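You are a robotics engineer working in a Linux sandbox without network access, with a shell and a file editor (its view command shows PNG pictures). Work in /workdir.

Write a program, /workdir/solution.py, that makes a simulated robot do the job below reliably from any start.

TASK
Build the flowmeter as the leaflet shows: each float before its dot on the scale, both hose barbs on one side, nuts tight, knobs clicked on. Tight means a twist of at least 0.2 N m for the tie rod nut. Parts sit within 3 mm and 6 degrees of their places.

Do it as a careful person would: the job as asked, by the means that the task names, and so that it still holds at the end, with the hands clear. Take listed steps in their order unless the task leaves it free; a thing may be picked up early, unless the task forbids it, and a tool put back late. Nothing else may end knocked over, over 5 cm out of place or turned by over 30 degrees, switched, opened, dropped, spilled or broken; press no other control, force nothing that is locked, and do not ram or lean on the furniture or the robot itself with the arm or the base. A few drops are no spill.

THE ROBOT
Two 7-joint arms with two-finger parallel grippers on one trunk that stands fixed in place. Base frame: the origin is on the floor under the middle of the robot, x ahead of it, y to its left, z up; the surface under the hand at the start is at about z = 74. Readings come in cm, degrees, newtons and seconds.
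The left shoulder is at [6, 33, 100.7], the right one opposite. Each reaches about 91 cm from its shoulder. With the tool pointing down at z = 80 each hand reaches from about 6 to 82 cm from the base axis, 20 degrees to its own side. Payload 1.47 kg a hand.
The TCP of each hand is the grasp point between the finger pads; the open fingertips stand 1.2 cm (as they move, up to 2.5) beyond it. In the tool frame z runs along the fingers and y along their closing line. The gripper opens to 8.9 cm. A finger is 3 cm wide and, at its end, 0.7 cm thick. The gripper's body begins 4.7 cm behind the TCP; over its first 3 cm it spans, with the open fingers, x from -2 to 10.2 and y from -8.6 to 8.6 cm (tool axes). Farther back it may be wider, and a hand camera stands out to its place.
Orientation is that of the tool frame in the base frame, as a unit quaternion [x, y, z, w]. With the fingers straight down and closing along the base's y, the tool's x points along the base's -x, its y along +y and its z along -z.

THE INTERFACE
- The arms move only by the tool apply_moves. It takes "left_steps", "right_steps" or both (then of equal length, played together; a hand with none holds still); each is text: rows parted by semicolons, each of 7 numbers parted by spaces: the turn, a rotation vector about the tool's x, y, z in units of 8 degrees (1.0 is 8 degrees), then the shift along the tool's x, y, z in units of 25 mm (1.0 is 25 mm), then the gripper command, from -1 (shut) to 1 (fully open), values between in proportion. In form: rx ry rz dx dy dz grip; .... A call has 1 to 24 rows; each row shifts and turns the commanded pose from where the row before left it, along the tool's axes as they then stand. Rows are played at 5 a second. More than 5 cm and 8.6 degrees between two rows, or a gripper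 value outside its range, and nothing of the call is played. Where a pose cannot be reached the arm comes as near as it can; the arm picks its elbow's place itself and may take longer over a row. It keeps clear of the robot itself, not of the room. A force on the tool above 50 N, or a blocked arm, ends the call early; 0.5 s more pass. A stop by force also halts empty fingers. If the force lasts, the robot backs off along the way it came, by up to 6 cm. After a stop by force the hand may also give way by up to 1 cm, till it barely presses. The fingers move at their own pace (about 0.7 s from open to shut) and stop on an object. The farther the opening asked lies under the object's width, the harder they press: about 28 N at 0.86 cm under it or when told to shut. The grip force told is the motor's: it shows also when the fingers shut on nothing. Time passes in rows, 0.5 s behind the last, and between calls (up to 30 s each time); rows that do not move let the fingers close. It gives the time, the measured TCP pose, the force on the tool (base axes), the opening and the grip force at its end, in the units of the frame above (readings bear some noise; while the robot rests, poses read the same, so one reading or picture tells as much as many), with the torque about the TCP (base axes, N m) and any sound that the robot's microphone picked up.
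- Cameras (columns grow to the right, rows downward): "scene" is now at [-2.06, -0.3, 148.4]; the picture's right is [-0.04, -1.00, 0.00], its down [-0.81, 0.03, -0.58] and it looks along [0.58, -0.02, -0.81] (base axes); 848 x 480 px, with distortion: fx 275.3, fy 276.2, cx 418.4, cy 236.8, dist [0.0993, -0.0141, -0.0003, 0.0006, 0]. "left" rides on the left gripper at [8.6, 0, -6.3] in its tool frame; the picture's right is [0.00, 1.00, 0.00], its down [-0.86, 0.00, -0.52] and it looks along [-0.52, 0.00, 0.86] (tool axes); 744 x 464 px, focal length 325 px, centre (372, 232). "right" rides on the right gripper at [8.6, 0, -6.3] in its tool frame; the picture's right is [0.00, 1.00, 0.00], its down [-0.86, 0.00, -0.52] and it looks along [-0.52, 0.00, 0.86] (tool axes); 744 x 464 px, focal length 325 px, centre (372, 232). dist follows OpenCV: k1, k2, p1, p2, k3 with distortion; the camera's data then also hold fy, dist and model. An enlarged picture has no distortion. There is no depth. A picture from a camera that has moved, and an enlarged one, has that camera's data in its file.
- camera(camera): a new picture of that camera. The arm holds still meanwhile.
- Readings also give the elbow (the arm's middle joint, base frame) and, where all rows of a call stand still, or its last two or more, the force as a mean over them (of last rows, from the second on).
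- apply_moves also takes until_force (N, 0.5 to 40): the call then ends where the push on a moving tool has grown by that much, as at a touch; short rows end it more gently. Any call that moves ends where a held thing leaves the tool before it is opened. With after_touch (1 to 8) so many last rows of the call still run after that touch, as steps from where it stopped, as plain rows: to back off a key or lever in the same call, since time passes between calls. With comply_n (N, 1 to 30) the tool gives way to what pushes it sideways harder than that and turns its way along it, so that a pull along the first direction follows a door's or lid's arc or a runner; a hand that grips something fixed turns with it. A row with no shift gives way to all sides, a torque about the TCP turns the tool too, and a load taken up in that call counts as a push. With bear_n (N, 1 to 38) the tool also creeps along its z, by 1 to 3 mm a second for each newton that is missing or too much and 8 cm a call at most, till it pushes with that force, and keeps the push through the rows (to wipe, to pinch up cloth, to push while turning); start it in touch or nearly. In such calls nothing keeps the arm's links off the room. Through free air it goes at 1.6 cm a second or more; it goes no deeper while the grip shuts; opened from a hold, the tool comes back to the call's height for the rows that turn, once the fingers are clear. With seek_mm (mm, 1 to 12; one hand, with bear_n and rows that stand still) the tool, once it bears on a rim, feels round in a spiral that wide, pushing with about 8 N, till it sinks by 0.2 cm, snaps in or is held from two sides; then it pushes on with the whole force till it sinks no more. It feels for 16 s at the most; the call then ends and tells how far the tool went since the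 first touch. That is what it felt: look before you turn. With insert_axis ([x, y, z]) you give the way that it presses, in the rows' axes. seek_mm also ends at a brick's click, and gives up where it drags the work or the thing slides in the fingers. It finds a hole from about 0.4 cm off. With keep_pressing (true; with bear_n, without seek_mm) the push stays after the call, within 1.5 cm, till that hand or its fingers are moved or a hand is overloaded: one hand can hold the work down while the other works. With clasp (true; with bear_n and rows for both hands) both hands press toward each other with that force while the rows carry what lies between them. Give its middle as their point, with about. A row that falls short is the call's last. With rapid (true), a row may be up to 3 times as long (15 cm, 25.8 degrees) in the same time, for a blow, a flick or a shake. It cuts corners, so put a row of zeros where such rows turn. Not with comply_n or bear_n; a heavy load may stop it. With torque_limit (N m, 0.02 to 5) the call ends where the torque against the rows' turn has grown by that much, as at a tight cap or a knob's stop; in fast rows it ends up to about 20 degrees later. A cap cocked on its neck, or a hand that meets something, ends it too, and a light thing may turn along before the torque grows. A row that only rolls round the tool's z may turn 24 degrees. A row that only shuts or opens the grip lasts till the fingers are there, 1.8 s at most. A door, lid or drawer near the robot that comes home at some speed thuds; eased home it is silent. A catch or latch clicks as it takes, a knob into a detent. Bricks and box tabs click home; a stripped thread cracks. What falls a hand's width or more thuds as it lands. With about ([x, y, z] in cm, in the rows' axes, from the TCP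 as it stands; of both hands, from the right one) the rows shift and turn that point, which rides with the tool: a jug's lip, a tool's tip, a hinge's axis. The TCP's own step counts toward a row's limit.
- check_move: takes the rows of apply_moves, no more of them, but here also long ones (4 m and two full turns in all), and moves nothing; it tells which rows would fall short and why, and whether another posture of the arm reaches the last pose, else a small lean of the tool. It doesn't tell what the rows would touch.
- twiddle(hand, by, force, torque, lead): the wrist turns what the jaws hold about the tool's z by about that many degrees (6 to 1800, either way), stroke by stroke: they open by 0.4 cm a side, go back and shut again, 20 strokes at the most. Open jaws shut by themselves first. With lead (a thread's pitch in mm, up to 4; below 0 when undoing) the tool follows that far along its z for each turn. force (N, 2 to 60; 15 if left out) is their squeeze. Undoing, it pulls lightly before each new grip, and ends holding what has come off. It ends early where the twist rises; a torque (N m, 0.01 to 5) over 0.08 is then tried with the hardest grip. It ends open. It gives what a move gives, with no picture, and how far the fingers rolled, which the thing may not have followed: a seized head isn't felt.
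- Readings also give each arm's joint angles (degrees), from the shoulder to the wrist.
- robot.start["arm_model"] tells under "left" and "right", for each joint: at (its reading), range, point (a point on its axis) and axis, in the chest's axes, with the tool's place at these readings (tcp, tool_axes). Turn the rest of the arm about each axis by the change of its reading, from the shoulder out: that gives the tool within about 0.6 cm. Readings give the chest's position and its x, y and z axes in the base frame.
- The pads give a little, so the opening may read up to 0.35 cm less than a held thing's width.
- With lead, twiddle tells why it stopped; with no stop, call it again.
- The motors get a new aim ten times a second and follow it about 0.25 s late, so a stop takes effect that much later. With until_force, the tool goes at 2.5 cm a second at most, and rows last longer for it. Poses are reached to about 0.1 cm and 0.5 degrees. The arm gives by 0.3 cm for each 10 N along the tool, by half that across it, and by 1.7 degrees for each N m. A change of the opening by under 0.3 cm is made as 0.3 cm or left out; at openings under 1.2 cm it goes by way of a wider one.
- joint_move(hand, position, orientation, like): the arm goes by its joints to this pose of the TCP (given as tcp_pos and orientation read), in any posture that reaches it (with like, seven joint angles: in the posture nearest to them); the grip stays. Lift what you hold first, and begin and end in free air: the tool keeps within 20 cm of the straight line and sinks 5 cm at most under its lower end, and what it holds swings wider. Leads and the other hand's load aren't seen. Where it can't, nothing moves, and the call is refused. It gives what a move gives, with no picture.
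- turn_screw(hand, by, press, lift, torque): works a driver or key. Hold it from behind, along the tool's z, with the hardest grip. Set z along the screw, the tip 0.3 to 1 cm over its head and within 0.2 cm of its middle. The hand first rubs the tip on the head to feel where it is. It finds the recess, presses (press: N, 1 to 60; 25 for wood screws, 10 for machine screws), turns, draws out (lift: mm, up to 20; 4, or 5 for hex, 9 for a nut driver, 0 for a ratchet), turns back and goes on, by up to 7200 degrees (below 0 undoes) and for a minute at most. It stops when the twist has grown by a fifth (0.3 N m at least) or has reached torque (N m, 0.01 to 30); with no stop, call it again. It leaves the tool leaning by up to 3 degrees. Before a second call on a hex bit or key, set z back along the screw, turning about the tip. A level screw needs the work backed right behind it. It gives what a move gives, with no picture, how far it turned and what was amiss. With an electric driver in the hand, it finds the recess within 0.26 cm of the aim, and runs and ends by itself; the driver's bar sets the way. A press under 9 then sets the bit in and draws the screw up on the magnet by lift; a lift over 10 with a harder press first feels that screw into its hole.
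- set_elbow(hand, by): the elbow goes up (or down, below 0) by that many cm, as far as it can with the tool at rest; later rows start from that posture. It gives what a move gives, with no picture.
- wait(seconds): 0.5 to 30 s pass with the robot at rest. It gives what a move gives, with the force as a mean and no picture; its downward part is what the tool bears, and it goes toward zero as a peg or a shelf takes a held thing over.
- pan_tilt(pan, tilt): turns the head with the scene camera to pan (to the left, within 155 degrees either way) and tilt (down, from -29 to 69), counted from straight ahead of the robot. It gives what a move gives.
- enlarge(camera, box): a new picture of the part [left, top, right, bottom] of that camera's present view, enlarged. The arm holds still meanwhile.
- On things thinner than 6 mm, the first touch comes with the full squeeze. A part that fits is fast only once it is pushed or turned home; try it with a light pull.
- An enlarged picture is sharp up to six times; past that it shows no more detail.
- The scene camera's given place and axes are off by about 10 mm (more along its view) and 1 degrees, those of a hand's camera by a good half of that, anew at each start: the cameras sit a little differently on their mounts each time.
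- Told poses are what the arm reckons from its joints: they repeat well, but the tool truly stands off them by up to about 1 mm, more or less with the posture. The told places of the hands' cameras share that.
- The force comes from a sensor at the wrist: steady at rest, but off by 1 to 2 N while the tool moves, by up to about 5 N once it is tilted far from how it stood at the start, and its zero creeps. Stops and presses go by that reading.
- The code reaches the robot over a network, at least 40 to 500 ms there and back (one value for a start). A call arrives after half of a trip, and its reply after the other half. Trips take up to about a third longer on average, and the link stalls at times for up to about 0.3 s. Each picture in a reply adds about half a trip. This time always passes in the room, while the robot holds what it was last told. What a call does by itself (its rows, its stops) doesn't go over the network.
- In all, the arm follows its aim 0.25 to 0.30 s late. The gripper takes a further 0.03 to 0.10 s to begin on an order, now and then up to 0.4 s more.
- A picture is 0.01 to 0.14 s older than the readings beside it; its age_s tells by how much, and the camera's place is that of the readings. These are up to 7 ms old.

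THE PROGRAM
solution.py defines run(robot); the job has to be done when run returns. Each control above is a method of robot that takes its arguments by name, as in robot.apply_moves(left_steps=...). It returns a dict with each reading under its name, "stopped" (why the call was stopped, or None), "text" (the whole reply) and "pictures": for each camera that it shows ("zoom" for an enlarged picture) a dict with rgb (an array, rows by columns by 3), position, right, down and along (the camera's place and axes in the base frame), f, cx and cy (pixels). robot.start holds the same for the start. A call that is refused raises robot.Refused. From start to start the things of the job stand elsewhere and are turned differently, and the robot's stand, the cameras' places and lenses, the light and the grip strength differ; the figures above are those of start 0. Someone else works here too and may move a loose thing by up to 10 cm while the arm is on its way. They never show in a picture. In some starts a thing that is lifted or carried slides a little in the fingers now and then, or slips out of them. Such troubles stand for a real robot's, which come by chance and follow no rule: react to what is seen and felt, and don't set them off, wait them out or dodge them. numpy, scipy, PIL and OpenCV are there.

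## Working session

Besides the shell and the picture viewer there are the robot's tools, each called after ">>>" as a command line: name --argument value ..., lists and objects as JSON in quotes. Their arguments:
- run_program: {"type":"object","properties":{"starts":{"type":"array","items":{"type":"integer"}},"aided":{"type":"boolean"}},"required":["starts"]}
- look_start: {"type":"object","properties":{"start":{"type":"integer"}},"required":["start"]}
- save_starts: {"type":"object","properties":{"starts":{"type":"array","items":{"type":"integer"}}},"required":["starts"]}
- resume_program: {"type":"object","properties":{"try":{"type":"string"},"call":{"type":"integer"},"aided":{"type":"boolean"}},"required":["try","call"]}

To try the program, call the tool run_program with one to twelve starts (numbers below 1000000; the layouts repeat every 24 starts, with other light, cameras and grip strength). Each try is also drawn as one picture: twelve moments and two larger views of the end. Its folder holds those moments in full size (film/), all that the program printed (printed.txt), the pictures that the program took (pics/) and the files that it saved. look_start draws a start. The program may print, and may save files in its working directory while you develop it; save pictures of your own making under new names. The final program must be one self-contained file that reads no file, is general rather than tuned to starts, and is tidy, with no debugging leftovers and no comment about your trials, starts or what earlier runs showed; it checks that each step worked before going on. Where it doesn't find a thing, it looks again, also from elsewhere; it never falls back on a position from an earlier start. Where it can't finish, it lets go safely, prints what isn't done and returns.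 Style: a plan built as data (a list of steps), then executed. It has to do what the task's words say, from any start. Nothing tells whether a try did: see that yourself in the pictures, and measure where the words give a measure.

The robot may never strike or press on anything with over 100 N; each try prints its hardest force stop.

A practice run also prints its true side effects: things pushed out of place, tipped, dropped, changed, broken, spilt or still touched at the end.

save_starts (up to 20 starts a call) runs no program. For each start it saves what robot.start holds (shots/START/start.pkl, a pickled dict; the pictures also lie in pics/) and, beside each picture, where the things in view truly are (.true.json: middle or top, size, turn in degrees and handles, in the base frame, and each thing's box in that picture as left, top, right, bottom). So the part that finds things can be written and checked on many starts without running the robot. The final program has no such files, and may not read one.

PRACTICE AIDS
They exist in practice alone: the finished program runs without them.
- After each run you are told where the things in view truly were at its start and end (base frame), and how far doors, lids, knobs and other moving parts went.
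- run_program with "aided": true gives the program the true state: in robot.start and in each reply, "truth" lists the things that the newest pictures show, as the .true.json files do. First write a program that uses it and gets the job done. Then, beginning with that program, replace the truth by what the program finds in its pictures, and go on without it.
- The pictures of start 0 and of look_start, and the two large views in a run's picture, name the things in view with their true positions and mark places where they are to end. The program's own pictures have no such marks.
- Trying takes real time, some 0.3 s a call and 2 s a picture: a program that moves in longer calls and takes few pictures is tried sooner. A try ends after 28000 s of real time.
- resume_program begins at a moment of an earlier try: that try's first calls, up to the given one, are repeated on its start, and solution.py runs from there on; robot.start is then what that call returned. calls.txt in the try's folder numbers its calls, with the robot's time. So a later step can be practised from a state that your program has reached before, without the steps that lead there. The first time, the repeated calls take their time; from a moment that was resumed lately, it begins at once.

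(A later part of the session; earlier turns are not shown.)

```bash
cd /workdir; cat src/03*; cat src/04*
```

```text
# ---------------------------------------------------------------- pictures, and shapes fitted to them

def disc(width):
    return cv2.getStructuringElement(cv2.MORPH_ELLIPSE, (2 * round(width / 2) + 1,) * 2)


class Picture:
    """The pixels of a picture and the maps made from them. white is the table's tint in that camera, if known."""

    def __init__(self, data, white=None):
        self.rgb = np.ascontiguousarray(data["rgb"], dtype=np.uint8)
        self.f, self.centre = float(data["f"]), np.array([data["cx"], data["cy"]], float)
        self.size = np.array(self.rgb.shape[1::-1])
        self.tone = cv2.GaussianBlur(np.log(self.rgb.astype(np.float32) + 20), (0, 0), 0.8)
        red, green, blue = cv2.split(np.log(cv2.GaussianBlur(self.rgb.astype(np.float32), (0, 0), 0.8) + 8))
        self.tint = cv2.merge([red - green, green - blue, (red + green + blue) / 3])
        self.table = self.table_tint(white)
        self.maps = {}

    def table_tint(self, known):
        """The table's redness, yellowness and brightness. It is the warmest of the common pale colours."""
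        tints = cv2.blur(self.tint, (5, 5))[::4, ::4].reshape(-1, 3)
        if known is None:
            bright = tints[tints[:, 2] > 4.2]
            options = grid(spaced(-0.06, 0.3, 0.01), spaced(0, 0.34, 0.01))
            shares = np.array([(np.abs(bright[:, :2] - option) < 0.02).all(1).mean() for option in options])
            best = options[np.argmax(np.minimum(shares, 0.05) ** 2 * np.exp(6 * options.sum(1)))]
            known = np.median(bright[(np.abs(bright[:, :2] - best) < 0.04).all(1)], axis=0)
        alike = (np.abs(tints - known) < (0.05, 0.06, 0.6)).all(1)
        return np.median(tints[alike], axis=0) if alike.mean() > 0.12 else known

    @cached_property
    def colours(self):
        return self.classify(1.0)

    def classify(self, gain):
        """The colour of each pixel, as one of the flags TAN to GOLD. A gain over 1 makes up for pale tints."""
        redder, yellower, brighter = cv2.split(((self.tint - self.table) * (gain, gain, 1)).astype(np.float32))
        rules = ((GREEN, (redder < -0.28) & (yellower > -0.2)), (BLUE, yellower < -0.45), (RED, redder > 0.55),
                 (GOLD, yellower > 0.25), (DARK, brighter < -0.85),
                 (TAN, (np.abs(redder) < 0.06) & (np.abs(yellower - 0.02) < 0.1) & (brighter < 0.3)),
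                 (WHITE, brighter > 0.22))
        return np.select([rule for _, rule in rules], [colour for colour, _ in rules], GREY).astype(np.uint8)

    def edge_maps(self, slack):
        """For eight directions: how well an edge within slack pixels runs that way."""
        if slack not in self.maps:
            dx, dy = (cv2.Sobel(self.tone, cv2.CV_32F, *order, scale=1 / 8) for order in ((1, 0), (0, 1)))
            xx, yy, xy = (cv2.GaussianBlur((a * b).sum(2), (0, 0), 1.0) for a, b in ((dx, dx), (dy, dy), (dx, dy)))
            maps = []
            for angle in np.arange(8) * np.pi / 4:
                energy = np.maximum((xx - yy) * np.cos(angle) + 2 * xy * np.sin(angle) - 0.5 * (xx + yy), 0)
                strength = cv2.dilate(energy / (energy + 0.03 ** 2), disc(2 * slack))
                maps.append(cv2.GaussianBlur(strength, (0, 0), 0.6 * slack + 0.3))
            self.maps[slack] = (maps - 0.5 * np.mean(maps, axis=0)).astype(np.float16)
        return self.maps[slack]


class Camera:
    """A pinhole camera: its pose, focal length, centre and size."""

    def __init__(self, pose, f, centre, size):
        self.pose, self.f, self.centre, self.size = pose, f, centre, size
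        self.eye = pose[:3, 3]

    def depth(self, points):
        return (points - self.eye) @ self.pose[:3, 2]

    def project(self, points):
        seen = (points - self.eye) @ self.pose[:3, :3]
        return self.centre + self.f * seen[..., :2] / np.maximum(seen[..., 2:], 0.5)

    def at_height(self, pixels, height):
        across = (np.asarray(pixels, float) - self.centre) / self.f
        rays = np.concatenate([across, np.ones_like(across[..., :1])], -1) @ self.pose[:3, :3].T
        return self.eye + rays * (height - self.eye[2]) / np.minimum(rays[..., 2:], -1e-3)

    def inside(self, pixels, margin=0.0):
        return np.all((pixels >= margin) & (pixels <= self.size - 1 - margin), axis=-1)

    def scale(self, point):
        """Pixels to the cm at that point."""
        return self.f / np.maximum(self.depth(point), 1.0)

    def silhouette(self, placed, margin=0):
        """The pixels that these (shape, pose) pairs cover."""
        mask = np.zeros(self.size[::-1], np.uint8)
        for shape, pose in placed:
            for hull in shape.hulls:
                points = carry(pose, hull)
                if self.depth(points).min() > 0.6:
                    cv2.fillConvexPoly(mask, cv2.convexHull(np.round(self.project(points)).astype(np.int32)), 1)
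        return cv2.dilate(mask, np.ones((2 * margin + 1,) * 2, np.uint8)) > 0

    def lookup(self, image, points):
        """The image's value at each point, zero outside it."""
        pixels = np.round(self.project(points)).astype(int)
        inside = self.inside(pixels) & (self.depth(points) > 1)
        return image[pixels[..., 1] * inside, pixels[..., 0] * inside] * inside


class View(Camera):
    """A picture, where its camera stood, and the (shape, pose) pairs that may be in the way."""

    def __init__(self, picture, pose, screens=()):
        super().__init__(pose, picture.f, picture.centre, picture.size)
        self.picture, self.screens = picture, list(screens)

    def behind(self, screens):
        return View(self.picture, self.pose, self.screens + list(screens))

    @cached_property
    def colours(self):
        """The picture's colours, zero where a screen is."""
        return self.picture.colours * ~self.silhouette(self.screens, 4)

    def screened(self, points):
        hidden = np.zeros(len(points), bool)
        for shape, pose in self.screens:
            back, live = inverse(pose), np.flatnonzero(~hidden)
            hidden[live] = shape.hides(carry(back, points[live]), carry(back, self.eye))
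        return hidden

    def outline(self, shape, pose, spacing=5.0, margin=2.0):
        """The edge points that should show (in the shape's frame), their pixels and the edges' normals."""
        eye = carry(inverse(pose), self.eye)
        step = max(spacing / self.scale(carry(pose, shape.middle)), shape.radius / 100)
        points, directions, marked = shape.edges(eye, step)
        placed = carry(pose, points)
        pixels = self.project(placed)
        along = self.project(placed + 0.01 * directions @ pose[:3, :3].T) - pixels
        keep = np.flatnonzero(self.inside(pixels, margin) & (self.depth(placed) > 2)
                              & (np.linalg.norm(along, axis=1) > 0.002 * self.scale(placed)))
        keep = keep[~shape.hides(points[keep], eye, np.where(marked[keep], 0.45, 0.03))]
        keep = keep[~self.screened(placed[keep])]
        return points[keep], pixels[keep], unit(along[keep, ::-1] * (1, -1))

    def nearest_edges(self, pixels, normals, reach):
        """How far along each normal the likeliest edge lies, and how clear it is (0 to 1)."""
        if not len(pixels):
            return np.zeros(0), np.zeros(0)
        offsets = np.arange(-np.ceil(reach) - 2, np.ceil(reach) + 2.1, 0.5)
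        beside = normals[:, None, None, ::-1] * (1, -1) * np.arange(-2, 3)[:, None]
        places = pixels[:, None, None] + normals[:, None, None] * offsets[:, None, None] + beside
        profile = cv2.remap(self.picture.tone, places.reshape(len(pixels), -1, 2).astype(np.float32), None,
                            cv2.INTER_LINEAR, borderMode=cv2.BORDER_REPLICATE).reshape(len(pixels), -1, 5, 3).mean(2)
        slope = np.linalg.norm(profile[:, 2:] - profile[:, :-2], axis=2)
        before, here, after, offsets = slope[:, :-2], slope[:, 1:-1], slope[:, 2:], offsets[2:-2]
        clear = np.where((here >= before) & (here > after), np.clip((here - 0.012) / (here + 0.04), 0, 1), 0)
        best = np.argmax(clear * np.sqrt(here) * np.exp(-2 * (offsets / reach) ** 2), axis=1)
        pick = np.arange(len(pixels)), best
        bend = np.minimum(before[pick] - 2 * here[pick] + after[pick], -1e-9)
        return offsets[best] + np.clip(0.25 * (before[pick] - after[pick]) / bend, -0.5, 0.5), clear[pick]

    def support(self, shape, pose):
        """How many points of the shape's edges the picture shows in place, and how many were tested."""
        _, pixels, normals = self.outline(shape, pose)
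        slack = 0.6 + 0.04 * self.scale(carry(pose, shape.middle))
        offset, clear = self.nearest_edges(pixels, normals, 2 * slack)
        return (np.minimum(2.5 * clear, 1) * np.exp(-0.5 * (offset / slack) ** 4)).sum(), len(pixels)


def align(scene, spread, reaches, start=None):
    """Fits numbers to pictures. scene(numbers) lists (view, shape, pose); spread is their doubt about zero."""
    spread = np.asarray(spread, float)
    numbers = np.zeros(len(spread)) if start is None else np.array(start, float)
    for reach in reaches:
        matches = []
        for view, shape, pose in scene(numbers):
            points, pixels, normals = view.outline(shape, pose)
            offset, clear = view.nearest_edges(pixels, normals, reach)
            matches.append((points, normals, (pixels * normals).sum(1) + offset, clear))

        def misfit(numbers):
            return np.concatenate([(view.project(carry(pose, points)) * normals).sum(1) - found for
                                   (view, _, pose), (points, normals, found, _) in zip(scene(numbers), matches)])

        error, clear = misfit(numbers), np.concatenate([match[3] for match in matches])
        slopes = np.column_stack([(misfit(numbers + 1e-3 * step) - error) / 1e-3 for step in np.eye(len(spread))])
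        change = np.zeros(len(spread))
        for width in np.linspace(0.6, 0.25, 6) * reach:
            weighted = slopes.T * clear / (1 + ((error + slopes @ change) / width) ** 2) ** 2 / 4
            change = -np.linalg.solve(weighted @ slopes + np.diag(spread ** -2),
                                      weighted @ error + numbers / spread ** 2)
        numbers += change
    return numbers


def edge_scores(view, shape, pose, motions, slack):
    """How well the shape's edges meet the picture's after each of many small motions in its frame."""
    points, _, normals = view.outline(shape, pose, spacing=max(4, 1.5 * slack), margin=-20)
    if len(points) < 8:
        return np.zeros(len(motions))
    thin = len(points) // 250 + 1
    way = np.round(np.arctan2(normals[::thin, 1], normals[::thin, 0]) * 8 / np.pi).astype(int) % 8
    maps, scores = view.picture.edge_maps(slack), []
    for some in np.array_split(pose @ motions, len(motions) // 2000 + 1):
        moved = np.round(view.project(carry(some, points[::thin]))).astype(int)
        inside = view.inside(moved)
        scores.append((maps[way, moved[..., 1] * inside, moved[..., 0] * inside] * inside).sum(1, dtype=float))
    return np.concatenate(scores) * thin


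@dataclass
class Fit:
    pose: np.ndarray
    support: float  # the share of the tested edge points that were found in place
    tested: int


def judge(views, shape, pose):
    found, tested = np.sum([view.support(shape, pose) for view in views], axis=0)
    return Fit(pose, found / (tested + 3), int(tested))


def prefer(first, second, margin):
    """The first of two fits, unless the second is better by that margin."""
    return second if second.support > first.support + margin else first


def fit(views, shape, guess, doubt, play=(0,) * 6, pivot=None, tries=3):
    """The pose near the guess that the views show.

    doubt and play hold three shifts and three turns in the pivot's frame: the first are searched through, the second
    only adjusted at the end.
    """
    doubt, spread = np.asarray(doubt, float), np.maximum(doubt, play)
    free = np.flatnonzero(spread)
    inner = shift(*shape.middle) if pivot is None else inverse(guess) @ pivot
    lever = np.radians(0.7 * np.linalg.norm(shape.corners - inner[:3, 3], axis=1).max())
    pixels = max(view.scale(carry(guess, shape.middle)) for view in views) * np.repeat([1, lever], 3)
    slack = next(s for s in (2, 3, 4, 6, 9, 13, 20, 30, 50, 200) if np.prod(doubt * pixels // (1.5 * s) * 2 + 1) < 9000)
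    twists = grid(*(np.linspace(-d, d, 2 * n + 1) * (n > 0) for d, n in
                    zip(doubt, (doubt * pixels // (1.5 * slack)).astype(int))))
    scores = sum(edge_scores(view, shape, guess, inner @ nudges(twists) @ inverse(inner), slack) for view in views)
    scores *= 1 - 0.1 * ((twists[:, free] / spread[free]) ** 2).mean(1)
    reaches = [reach for reach in (22, 14, 9, 6, 4) if reach <= 2 * slack] + [3, 2.5, 2]

    def posed(numbers):
        return guess @ inner @ nudge(np.bincount(free, numbers, 6)) @ inverse(inner)

    fits, enough = [], 0.8 * scores.max()
    while not fits or len(fits) < tries and scores.max() > max(enough, 0):
        start = twists[np.argmax(scores)]
        scores[(np.abs(twists - start) * pixels).max(1) < 3.2 * slack] = -1
        numbers = align(lambda n: [(view, shape, posed(n)) for view in views], spread[free], reaches, start[free])
        fits.append(judge(views, shape, posed(numbers)))
    return max(fits, key=lambda found: found.support)


def calibrate(shots):
    """Where a hand's camera sits in the tool frame, from (picture, opening) pairs that show the fingers."""
    picture, opening = shots[0]
    rough = fit([View(picture, MOUNT)], fingers(opening), np.eye(4), (1.2, 1.2, 1.5, 0, 0, 0), pivot=MOUNT)
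    start = np.append((inverse(rough.pose @ MOUNT) @ MOUNT)[:3, 3], np.zeros(3))
    numbers = align(lambda n: [(View(picture, MOUNT @ nudge(n)), fingers(opening), np.eye(4))
                               for picture, opening in shots], (0.7, 0.7, 1, 1, 1, 1), (9, 6, 4, 3, 3, 2, 2), start)
    mount = MOUNT @ nudge(numbers)
    return mount, judge([View(shots[-1][0], mount)], fingers(shots[-1][1]), np.eye(4)).support


# ---------------------------------------------------------------- finding things

CELL = 0.75
GROUND_SHAPE = (220, 320)
GROUND = grid(CELL * np.arange(GROUND_SHAPE[0]) - 35, CELL * np.arange(GROUND_SHAPE[1]) - 120, [TABLE])
CUBE = grid(*[spaced(-2.5, 2.5, 0.2)] * 3)
FLAT_DOUBT = np.array([1.0, 1.0, 0, 0, 0, 3.0])


def placed(things):
    return [(thing.kind.shape, thing.pose) for thing in things]


class Relief:
    """A map of the height of the highest of some points within a margin."""
    STEP = CELL / 3

    def __init__(self, cloud, margin):
        self.heights = np.full(3 * np.array(GROUND_SHAPE), TABLE, np.float32)
        np.maximum.at(self.heights, self.cells(cloud), cloud[:, 2])
        self.heights = cv2.dilate(self.heights, disc(2 * margin / self.STEP))

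    def cells(self, points):
        return tuple(np.clip((points[..., k] - GROUND[0, k]) / self.STEP + 0.5, 0, size - 1).astype(int)
                     for k, size in enumerate(self.heights.shape))
< truncated lines 289-342 >
...OX_SIMPLE)[0]:
            hull = cv2.convexHull(contour)
            moments = cv2.moments(hull)
            if moments["m00"] < 10:
                continue
            pixel = np.array([moments["m10"], moments["m01"]]) / moments["m00"]
            brightness = view.picture.tint[cv2.fillConvexPoly(np.zeros_like(mask), hull, 1) > 0, 2].mean()
            hue = colour if colour != NEUTRAL else WHITE if brightness > view.picture.table[2] - 0.25 else DARK
            things = [Thing(kind, frame(view.at_height(pixel, TABLE + kind.shape.middle[2]) - kind.shape.middle))
                      for kind in SMALL if kind.colour == hue]
            area = moments["m00"] + cv2.arcLength(hull, True) / 2
            misfits = [np.log(area / cv2.contourArea(cv2.convexHull(view.project(
                carry(thing.pose, thing.kind.shape.hulls[0])).astype(np.float32)))) for thing in things]
            best = int(np.argmin(np.abs(misfits)))
            thing, scale = things[best], view.scale(things[best].middle)
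            if not -0.9 < misfits[best] < 0.9 or scale < 3.5:
                continue
            rim = np.vstack([segment(a, b, 2)[0] for a, b in zip(hull[:, 0], np.roll(hull[:, 0], 1, 0))])
            ring = view.at_height(rim + unit(rim - pixel) * (2 + 0.6 * scale), TABLE)
            sharp = view.nearest_edges(rim, unit(rim - pixel), 3)[1].mean()
            if (view.lookup(view.colours, ring) == TAN).mean() > 0.55 and sharp > 0.35:
                found.append((thing, hull))
                blank = pixel + (hull[:, 0] - pixel) * 1.2 + unit(hull[:, 0] - pixel) * 2
                cv2.fillConvexPoly(colours, np.round(blank).astype(np.int32), 0)
    return found


def resting(kind, stance, x, y, heading=0.0):
    """The pose of a round part that stands (0), lies (90) or stands on its head (180) with its middle over x, y."""
    height = kind.shape.high[0] if stance == 90 else kind.shape.middle[2]
    return flat(x, y, TABLE + height, heading) @ turn(Y, stance) @ frame(-kind.shape.middle)


def stance_of(pose):
    return 90 * round(angle_between(pose[:3, 2], Z) / 90)


def examine(view, thing, hull):
    """Which part a blob in a close view is, and how it rests. Gives the kind and the fit, or two Nones."""
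    blob = cv2.fillConvexPoly(np.zeros(view.size[::-1], np.uint8), hull, 1) > 0
    pixel, results = view.project(thing.middle), []

    def overlap(kind, pose):
        covered = view.silhouette([(kind.shape, pose)])
        return (covered & blob).sum() / (covered | blob).sum()

    for kind in (kind for kind in SMALL if kind.colour == thing.kind.colour):
        for stance, odds in ((0, 0.03), (180, 0.0), (90, -0.03)):
            spot = view.at_height(pixel, carry(resting(kind, stance, 0, 0), kind.shape.middle)[2])[:2]
            guesses = [resting(kind, stance, *spot, heading) for heading in range(0, 360 if stance == 90 else 1, 20)]
            guess = max(guesses, key=lambda pose: overlap(kind, pose))
            if overlap(kind, guess) < 0.35:
                continue
            pivot = frame(carry(guess, kind.shape.middle))
            for flip in (0, 180) if stance == 90 else (0,):
                start = pivot @ turn(Z, flip) @ inverse(pivot) @ guess
                found = fit([view], kind.shape, start, (0.6, 0.6, 0, 0, 0, 16 * (stance == 90)),
                            (0, 0, 0.08, 0, 0, 0), pivot, tries=2)
                results.append((found.support + 0.4 * overlap(kind, found.pose) + odds, kind, found))
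    return max(results, key=lambda result: result[0], default=(0, None, None))[1:]


def tinted(view, colour, scale, decoys):
    """The pixels of that colour that no decoy covers. Dark ones are those that are darker than their surroundings."""
    picture = view.picture
    mask = without_glare(picture.classify(1.4 if colour == BLUE else 1.0)) == colour
    if colour == DARK:
        hollow = cv2.morphologyEx(picture.tint[..., 2].copy(), cv2.MORPH_BLACKHAT, np.ones((int(3.2 * scale),) * 2))
        mask = (picture.colours & NEUTRAL > 0) & (hollow > 0.4)
    mask = (mask & ~view.silhouette(view.screens + decoys, round(0.25 * scale))).astype(np.uint8)
    return cv2.morphologyEx(mask, cv2.MORPH_OPEN, disc(1.3 * scale)) if colour == DARK else mask


def crossing(views, colour, decoys, points):
    """The one of the points at which all the views show that colour, or None."""
    sure = np.ones(len(points))
    for view in views:
        scale = np.median(view.scale(points))
        sure *= view.lookup(cv2.GaussianBlur(tinted(view, colour, scale, decoys).astype(np.float32), (0, 0),
                                             0.7 * scale), points)
    log("crossing", sure.max() ** (1 / len(views)), points[np.argmax(sure)])  # DEV
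    return points[np.argmax(sure)] if sure.max() > 0.04 ** len(views) else None


def tumbles(step):
    """Turns that point the z axis every way, about that many degrees apart."""
    return np.array([turn(Z, heading) @ turn(Y, tilt) for tilt in spaced(0, 180, step)
                     for heading in spaced(0, 360, step / (np.sin(np.radians(tilt)) + 1e-3))[1:]])


def fit_fallen(views, kind, point):
    """The pose of a round part that has its beacon near the point and may lie any way."""
    shape, (colour, height) = kind.shape, kind.beacon
    step = 23 if kind.colour else 5
    poses = frame(point) @ tumbles(step) @ shift(z=-height)
    if kind.tell:
        poses = poses[carry(poses, shape.middle[None])[:, 0, 2] > TABLE]
        poses = poses[np.argsort([-showing(views, kind, pose) for pose in poses])[:80]]
    motions = nudges(grid(*[spaced(-0.6, 0.6, 0.3)] * 3, [0], [0], [0]))
    scores = np.array([sum(edge_scores(view, shape, pose, motions, round(0.15 * view.scale(point))) for view in views)
                       for pose in poses])
    guesses = [poses[index] @ motions[np.argmax(scores[index])] for index in np.argsort(-scores.max(1))[:7]]

    def refine(guess):
        return fit(views, shape, guess, (0.25, 0.25, 0.25, 0.6 * step, 0.6 * step, 0), tries=1)

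    fits = sorted(map(refine, guesses), key=lambda found: -found.support)
    fits += [refine(found.pose @ shift(z=shape.high[2]) @ turn(X, 180)) for found in fits[:2]]
    log("fallen", kind.name, *[(round(f.support, 2), round(angle_between(f.pose[:3, 2], Z))) for f in fits])  # DEV
    best = max(fits, key=lambda found: found.support * min(1, found.tested / 100))
    axis, tilt = best.pose[:3, 2], angle_between(best.pose[:3, 2], Z)
    tilt = 180 * round(tilt / 180) if abs(tilt - 90) > 90 - 0.3 * step else tilt
    return replace(best, pose=flat(*carry(best.pose, shape.middle), heading_of(axis)) @ turn(Y, tilt) @ frame(-shape.middle))


class Bench:
    """What is known of the table and of the things on it."""

    def __init__(self):
        self.things = []
        self.bare = np.zeros(len(GROUND), bool)
        self.rim = np.array([[0, 0, 1e3]])
        self.dots = {}  # for each column, the float that the scale's dot asks for

    def one(self, kind):
        return next((thing for thing in self.things if thing.kind is kind), None)

    def loose(self, kind):
        return [thing for thing in self.things if thing.kind is kind and not thing.seat
                and not any(other.lost for other in (thing, thing.on) if other)]

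    def occupant(self, seat):
        return next((thing for thing in self.things if thing.seat and thing.seat.place == seat.place), None)

    def riders(self, thing):
        return [other for other in self.things if other.on is thing]

    def near(self, point):
        return [thing for thing in self.things if np.linalg.norm(thing.middle - point) < 30]

    def whole(self, thing):
        """The shape of a thing together with all that stands on it."""
        return thing.kind.shape.joined([(rider.kind.shape, inverse(thing.pose) @ rider.pose)
                                        for rider in self.riders(thing)])

    def move(self, thing, pose):
        for rider in self.riders(thing):
            rider.pose = pose @ inverse(thing.pose) @ rider.pose
        thing.pose, thing.lost = pose, False

    def inland(self, points):
        """How far inside the table's rim each point lies."""
        return -(points[..., :2] @ self.rim[:, :2].T + self.rim[:, 2]).max(-1)

    def cloud(self, without=()):
        return np.vstack([np.zeros((0, 3))] + [carry(thing.pose, thing.kind.shape.cloud)
                                               for thing in self.things if thing not in without])

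    def update(self, views):
        """Takes in wide views of the table as it is now."""
        for view in views:
            self.bare |= (view.lookup(view.colours, GROUND) == TAN) & (view.scale(GROUND) > 3.5)
        solid = cv2.morphologyEx(self.bare.reshape(GROUND_SHAPE).astype(np.uint8), cv2.MORPH_OPEN, np.ones((4, 4)))
        _, labels, stats, _ = cv2.connectedComponentsWithStats(solid)
        if len(stats) < 2:
            return
        self.rim = ConvexHull(GROUND[labels.ravel() == 1 + np.argmax(stats[1:, cv2.CC_STAT_AREA]), :2]).equations
        for kind in LARGE:
            self.locate(kind, views)
        for view in views:
            self.note_small(view)
        if self.loose(SCALE) and not self.dots:
            self.read_scale(self.one(SCALE), views)

    def read_scale(self, scale, views):
        seen = np.array([view.lookup(view.picture.colours, carry(scale.pose, DOTS + offset))
                         for view in views for offset in grid((-0.3, 0, 0.3), [0], (-0.3, 0, 0.3))])
        votes = np.array([(seen == kind.colour).sum(0) for kind in FLOATS])
        if votes.max(0).min() >= 4 and len(set(votes.argmax(0))) == len(FLOATS):
            self.dots = {x: FLOATS[index] for x, index in zip(COLUMNS, votes.argmax(0))}

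    def locate(self, kind, views):
        """Confirms a large thing where it was, or else searches for it."""
        known = self.one(kind)
        if known and known.seat:
            return
        others = [thing for thing in self.things if not thing.kind.colour and not thing.lost
                  and known not in (thing, thing.on or thing)]
        views = [view.behind(placed(others)) for view in views]
        shape = self.whole(known) if known else kind.shape.joined([(held.shape, pose) for held, pose in kind.holds])
        if known and not known.lost:
            found = fit(views, shape, known.pose, FLAT_DOUBT / 2, tries=1)
            if found.support > 0.5 and found.tested > 150:
                self.move(known, found.pose)
            if found.support > 0.4 or found.tested < 150:
                return
            known.lost = True
        fits = []
        for guess in likely_poses(views, kind, np.flatnonzero(self.inland(GROUND) > -3), 3):
            rough = fit(views, shape, guess, 1.5 * FLAT_DOUBT, tries=2)
            fits += [fit(views, shape, rough.pose @ turn(Z, heading), FLAT_DOUBT / 2, tries=1)
                     for heading in kind.headings[1:] if not kind.tell] + [rough]
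            if max(found.support for found in fits) > 0.7:
                break
        found = max(fits, key=lambda found: found.support * min(1, found.tested / 150))
        lead = showing(views, kind, found.pose) - showing(views, kind, found.pose @ turn(Z, 180)) if kind.tell else 1
        log("locate", kind.name, *fits, round(lead, 2))  # DEV
        if found.support < 0.5 or found.tested < 150 or abs(lead) < 0.45:
            return
        pose = found.pose @ turn(Z, 180 * (lead < 0))
        if known:
            self.move(known, pose)
        else:
            thing = Thing(kind, pose)
            self.things += [thing] + [Thing(held, pose @ place, thing) for held, place in kind.holds]

    def decoys(self, kind):
        """What is known and might be taken for a fallen part of that kind, as (shape, pose) pairs."""
        pairs = []
        for thing in self.things:
            solids = thing.kind.shape.solids
            if thing.kind in (BASE, RACK, STAND, BLOCK):
                solids = [solid for solid in solids if not isinstance(solid, Box)]
            if solids and (thing.kind is kind or thing.seat or not thing.kind.colour):
                pairs.append((Shape(solids), thing.pose))
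        return pairs

    def suspects(self, view, kind):
        """The points at which a wide view shows patches that may be fallen parts of that kind."""
        scale = view.scale(view.at_height(view.size / 2, TABLE))
        mask = cv2.morphologyEx(tinted(view, kind.beacon[0], scale, self.decoys(kind)), cv2.MORPH_CLOSE, disc(scale / 2))
        _, _, stats, pixels = cv2.connectedComponentsWithStats(mask)
        relief, found = Relief(self.cloud(), 0.5), []
        for area, pixel in zip(stats[1:, cv2.CC_STAT_AREA], pixels[1:]):
            ray = np.array([view.at_height(pixel, height) for height in spaced(TABLE + 19, TABLE, 0.25)])
            point = ray[np.argmax(ray[:, 2] < relief.at(ray) + 1)]
            area /= view.scale(point) ** 2
            if (0.6 if kind.colour else 0.12) < area < 14 and self.inland(point) > 0:
                found.append(point)
        return found

    def add_fallen(self, kind, pose):
        """Notes a fallen part in place of whatever it has been taken for."""
        part = Thing(kind, pose, fallen=True)
        self.things = [thing for thing in self.things if thing.seat or not thing.kind.colour
                       or kind.shape.distance(carry(inverse(pose), thing.middle)) > 0.4]
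        cloud = carry(pose, kind.shape.cloud)
        part.on = next((thing for thing in self.things if thing.kind in LARGE[1:] and not thing.on
                        and thing.kind.shape.distance(carry(inverse(thing.pose), cloud)).min() < 1), None)
        self.things.append(part)
        return part

    def note_small(self, view):
        """Forgets the small parts whose places the view shows bare, and notes those that it shows. Gives its blobs."""
        view = view.behind(placed(thing for thing in self.things if not thing.kind.colour and not thing.lost))
        found = [(thing, hull) for thing, hull in blobs(view) if self.inland(thing.middle) > 0.5]
        for thing in [thing for thing in self.things if thing.kind.colour and not thing.on]:
            core = thing.middle + grid((-0.3, 0, 0.3), (-0.3, 0, 0.3), [0])
            if (view.lookup(view.colours, core) == TAN).all() and view.scale(thing.middle) > 3.5:
                self.things.remove(thing)
        noted = []
        for thing, hull in found:
            same = [other for other in self.things if other.kind.colour and not other.on
                    and np.linalg.norm(other.middle - thing.middle) < 1.6]
            if not (same and same[0].kind.colour == thing.kind.colour
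                    and np.linalg.norm(same[0].middle - thing.middle) < 0.6):
                self.things = [other for other in self.things if other not in same] + [thing]
                same = [thing]
            noted.append((same[0], hull))
        return noted
```

```bash
cd /workdir; sed -n 20,90p src/04*; cat src/05*
```

```text
    def __init__(self, cloud, margin):
        self.heights = np.full(3 * np.array(GROUND_SHAPE), TABLE, np.float32)
        np.maximum.at(self.heights, self.cells(cloud), cloud[:, 2])
        self.heights = cv2.dilate(self.heights, disc(2 * margin / self.STEP))

    def cells(self, points):
        return tuple(np.clip((points[..., k] - GROUND[0, k]) / self.STEP + 0.5, 0, size - 1).astype(int)
                     for k, size in enumerate(self.heights.shape))

    def at(self, points):
        return self.heights[self.cells(points)]

    def lift(self, poses, points):
        """How far each pose must rise to bring all of the points that ride with it above the map."""
        points = carry(poses, points)
        return (self.at(points) - points[..., 2]).max(1)


def likely_poses(views, kind, cells, count):
    """Poses on the given cells of the ground at which the colours best suit a large thing."""
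    headings = np.arange(0, 360 / len(kind.headings), 6)
    scores = np.ones((len(headings), len(cells)))
    for points, colours in kind.patches:
        heights, layer = np.unique(points[:, 2], return_inverse=True)
        seen = np.array([[view.lookup(view.colours, GROUND + height * Z) for height in heights] for view in views])
        shares = ((((seen & colours) > 0).sum(0) + 0.12) / ((seen > 0).sum(0) + 0.3)).astype(np.float32)
        for score, heading in zip(scores, headings):
            steps = np.round(carry(turn(Z, heading), points) / CELL).astype(int)
            offsets = layer * len(GROUND) + steps[:, 0] * GROUND_SHAPE[1] + steps[:, 1]
            score *= np.take(shares, cells + offsets[:, None], mode="clip").mean(0)
    poses = []
    for _ in range(count):
        way, cell = np.unravel_index(np.argmax(scores), scores.shape)
        poses.append(flat(*GROUND[cells[cell]], headings[way]))
        near = np.linalg.norm(GROUND[cells] - GROUND[cells[cell]], axis=1) < 2.5
        scores[np.ix_(np.abs(wrap(headings - headings[way])) < 20, near)] = 0
    return poses


def showing(views, kind, pose):
    """In how many of the views, in shares, a thing shows the colour that tells which way round it stands."""
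    points, colours = kind.tell
    return sum(((view.lookup(view.picture.colours, carry(pose, points)) & colours) > 0).mean() for view in views)


def without_glare(colours):
    """The colours, with the white patches that shine on brass counted as gold."""
    count, labels = cv2.connectedComponents((colours == WHITE).astype(np.uint8))
    grown = cv2.dilate(labels.astype(np.float32), np.ones((9, 9))).astype(int)
    ring = (grown > 0) & (labels == 0)
    gold = (colours == GOLD) * (1 + 5 * binary_fill_holes(labels))
    golden = np.bincount(grown[ring], gold[ring], count) / (np.bincount(grown[ring], minlength=count) + 1)
    return np.where(golden[labels] > 0.3, GOLD, colours).astype(np.uint8)


def blobs(view):
    """The small round parts that stand out from the table, each as (thing standing upright, pixels of its hull)."""
    found, colours = [], without_glare(view.colours)
    grain = int(max(1, 0.12 * view.scale(view.at_height(view.size / 2, TABLE))))
    for colour in (GREEN, BLUE, RED, GOLD, NEUTRAL):
        mask = cv2.morphologyEx(((colours & colour) > 0).astype(np.uint8), cv2.MORPH_OPEN, disc(2), iterations=grain)
        for contour in cv2.findContours(mask, cv2.RETR_EXTERNAL, cv2.CHAIN_APPROX_SIMPLE)[0]:
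            hull = cv2.convexHull(contour)
            moments = cv2.moments(hull)
            if moments["m00"] < 10:
                continue
            pixel = np.array([moments["m10"], moments["m01"]]) / moments["m00"]
            brightness = view.picture.tint[cv2.fillConvexPoly(np.zeros_like(mask), hull, 1) > 0, 2].mean()
            hue = colour if colour != NEUTRAL else WHITE if brightness > view.picture.table[2] - 0.25 else DARK
            things = [Thing(kind, frame(view.at_height(pixel, TABLE + kind.shape.middle[2]) - kind.shape.middle))
                      for kind in SMALL if kind.colour == hue]


# ---------------------------------------------------------------- the arm's joints

JOINT_MARGIN = 8.0
FULL_STRETCH = 63.5  # from the shoulder to the wrist
WRIST = 24.7         # from the wrist to the TCP


class Chain:
    """The joints of one arm. Postures are arrays of seven angles; all methods take many at once."""

    def __init__(self, model, chest):
        self.at, self.range = np.array(model["at"]), np.array(model["range"])
        self.points = carry(chest, model["point"])
        self.axes = unit(np.array(model["axis"]) @ chest[:3, :3].T)
        self.tool = chest @ frame(model["tcp"], Rotation.from_matrix(np.transpose(model["tool_axes"])).as_matrix())
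        self.shoulder = self.points[0]
        self.cross = np.array([np.cross(np.eye(3), axis) for axis in self.axes])

    def forward(self, postures):
        """The tool's poses, and each joint's point and axis."""
        count = len(postures)
        rotation, offset = np.tile(np.eye(3), (count, 1, 1)), np.zeros((count, 3))
        points, axes = np.empty((count, 7, 3)), np.empty((count, 7, 3))
        angles = np.radians(postures - self.at)[..., None, None]
        sin, cos = np.sin(angles), np.cos(angles)
        for k, cross in enumerate(self.cross):
            points[:, k], axes[:, k] = rotation @ self.points[k] + offset, rotation @ self.axes[k]
            rotation = rotation @ (np.eye(3) + sin[:, k] * cross + (1 - cos[:, k]) * cross @ cross)
            offset = points[:, k] - rotation @ self.points[k]
        poses = np.tile(np.eye(4), (count, 1, 1))
        poses[:, :3, :3], poses[:, :3, 3] = rotation, offset
        return poses @ self.tool, points, axes

    def solve(self, poses, seeds=None):
        """Postures with the elbow up for these poses, and the strain of each: infinite if it is out of reach."""
        poses = np.asarray(poses).reshape(-1, 4, 4)
        if seeds is None:
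            away = poses[:, :3, 3] - 20 * poses[:, :3, 2] - self.shoulder
            postures = np.tile([0.0, 10.0, 0.0, 100.0, 0.0, 80.0, 0.0], (len(poses), 1))
            postures[:, 0] = np.degrees(np.arctan2(away[:, 1], away[:, 0])) * np.sign(self.axes[0, 2])
            tool, _, axes = self.forward(postures)
            wanted = poses[:, :3, 0]
            postures[:, 6] = np.degrees(np.arctan2((np.cross(tool[:, :3, 0], wanted) * axes[:, 6]).sum(1),
                                                   (tool[:, :3, 0] * wanted).sum(1)))
        else:
            postures = np.array(np.broadcast_to(seeds, (len(poses), 7)), float)
        low, high = self.range[:, 0] + JOINT_MARGIN, self.range[:, 1] - JOINT_MARGIN
        most_roll = high[6] - 15 if seeds is None else np.maximum(high[6] - 15, np.abs(postures[:, 6]) + 3)
        for count in range(30):
            tool, points, axes = self.forward(postures)
            error = np.hstack([poses[:, :3, 3] - tool[:, :3, 3], 20 * np.radians(rotation_vector(
                poses[:, :3, :3] @ tool[:, :3, :3].transpose(0, 2, 1)))])
            size = np.linalg.norm(error, axis=1)
            if size.max() < 0.02 and count > 5:
                break
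            slopes = np.concatenate([np.cross(axes, tool[:, None, :3, 3] - points), 20 * axes], axis=2)
            back = slopes @ np.linalg.inv(slopes.transpose(0, 2, 1) @ slopes + 2 * np.eye(6))
            pull = -np.radians(postures) * (0, 0, 0.6, 0, 0.15, 0, 0) * (count < 18 and seeds is None)
            wish = error * np.minimum(1, 15 / (size + 1e-9))[:, None] - np.einsum("nji,nj->ni", slopes, pull)
            postures += np.degrees(np.clip(np.einsum("nji,ni->nj", back, wish) + pull, -0.5, 0.5))
            postures[:, 6] = wrap(postures[:, 6])
            postures[:, :6] = np.clip(postures[:, :6], low[:6], high[:6])
        stretch = np.linalg.norm(points[:, 4] - self.shoulder, axis=1)
        spare = np.minimum(postures - low, high - postures)
        strain = 2 * (np.maximum(stretch - 55, 0) / 8) ** 2 + (np.maximum(1 - spare[:, 3:] / 45, 0) ** 2).sum(1)
        reached = (size < 0.1) & (stretch < FULL_STRETCH) & (np.abs(postures[:, 6]) < most_roll)
        return postures, np.where(reached, strain + (postures[:, 4] / 90) ** 2, np.inf)
```

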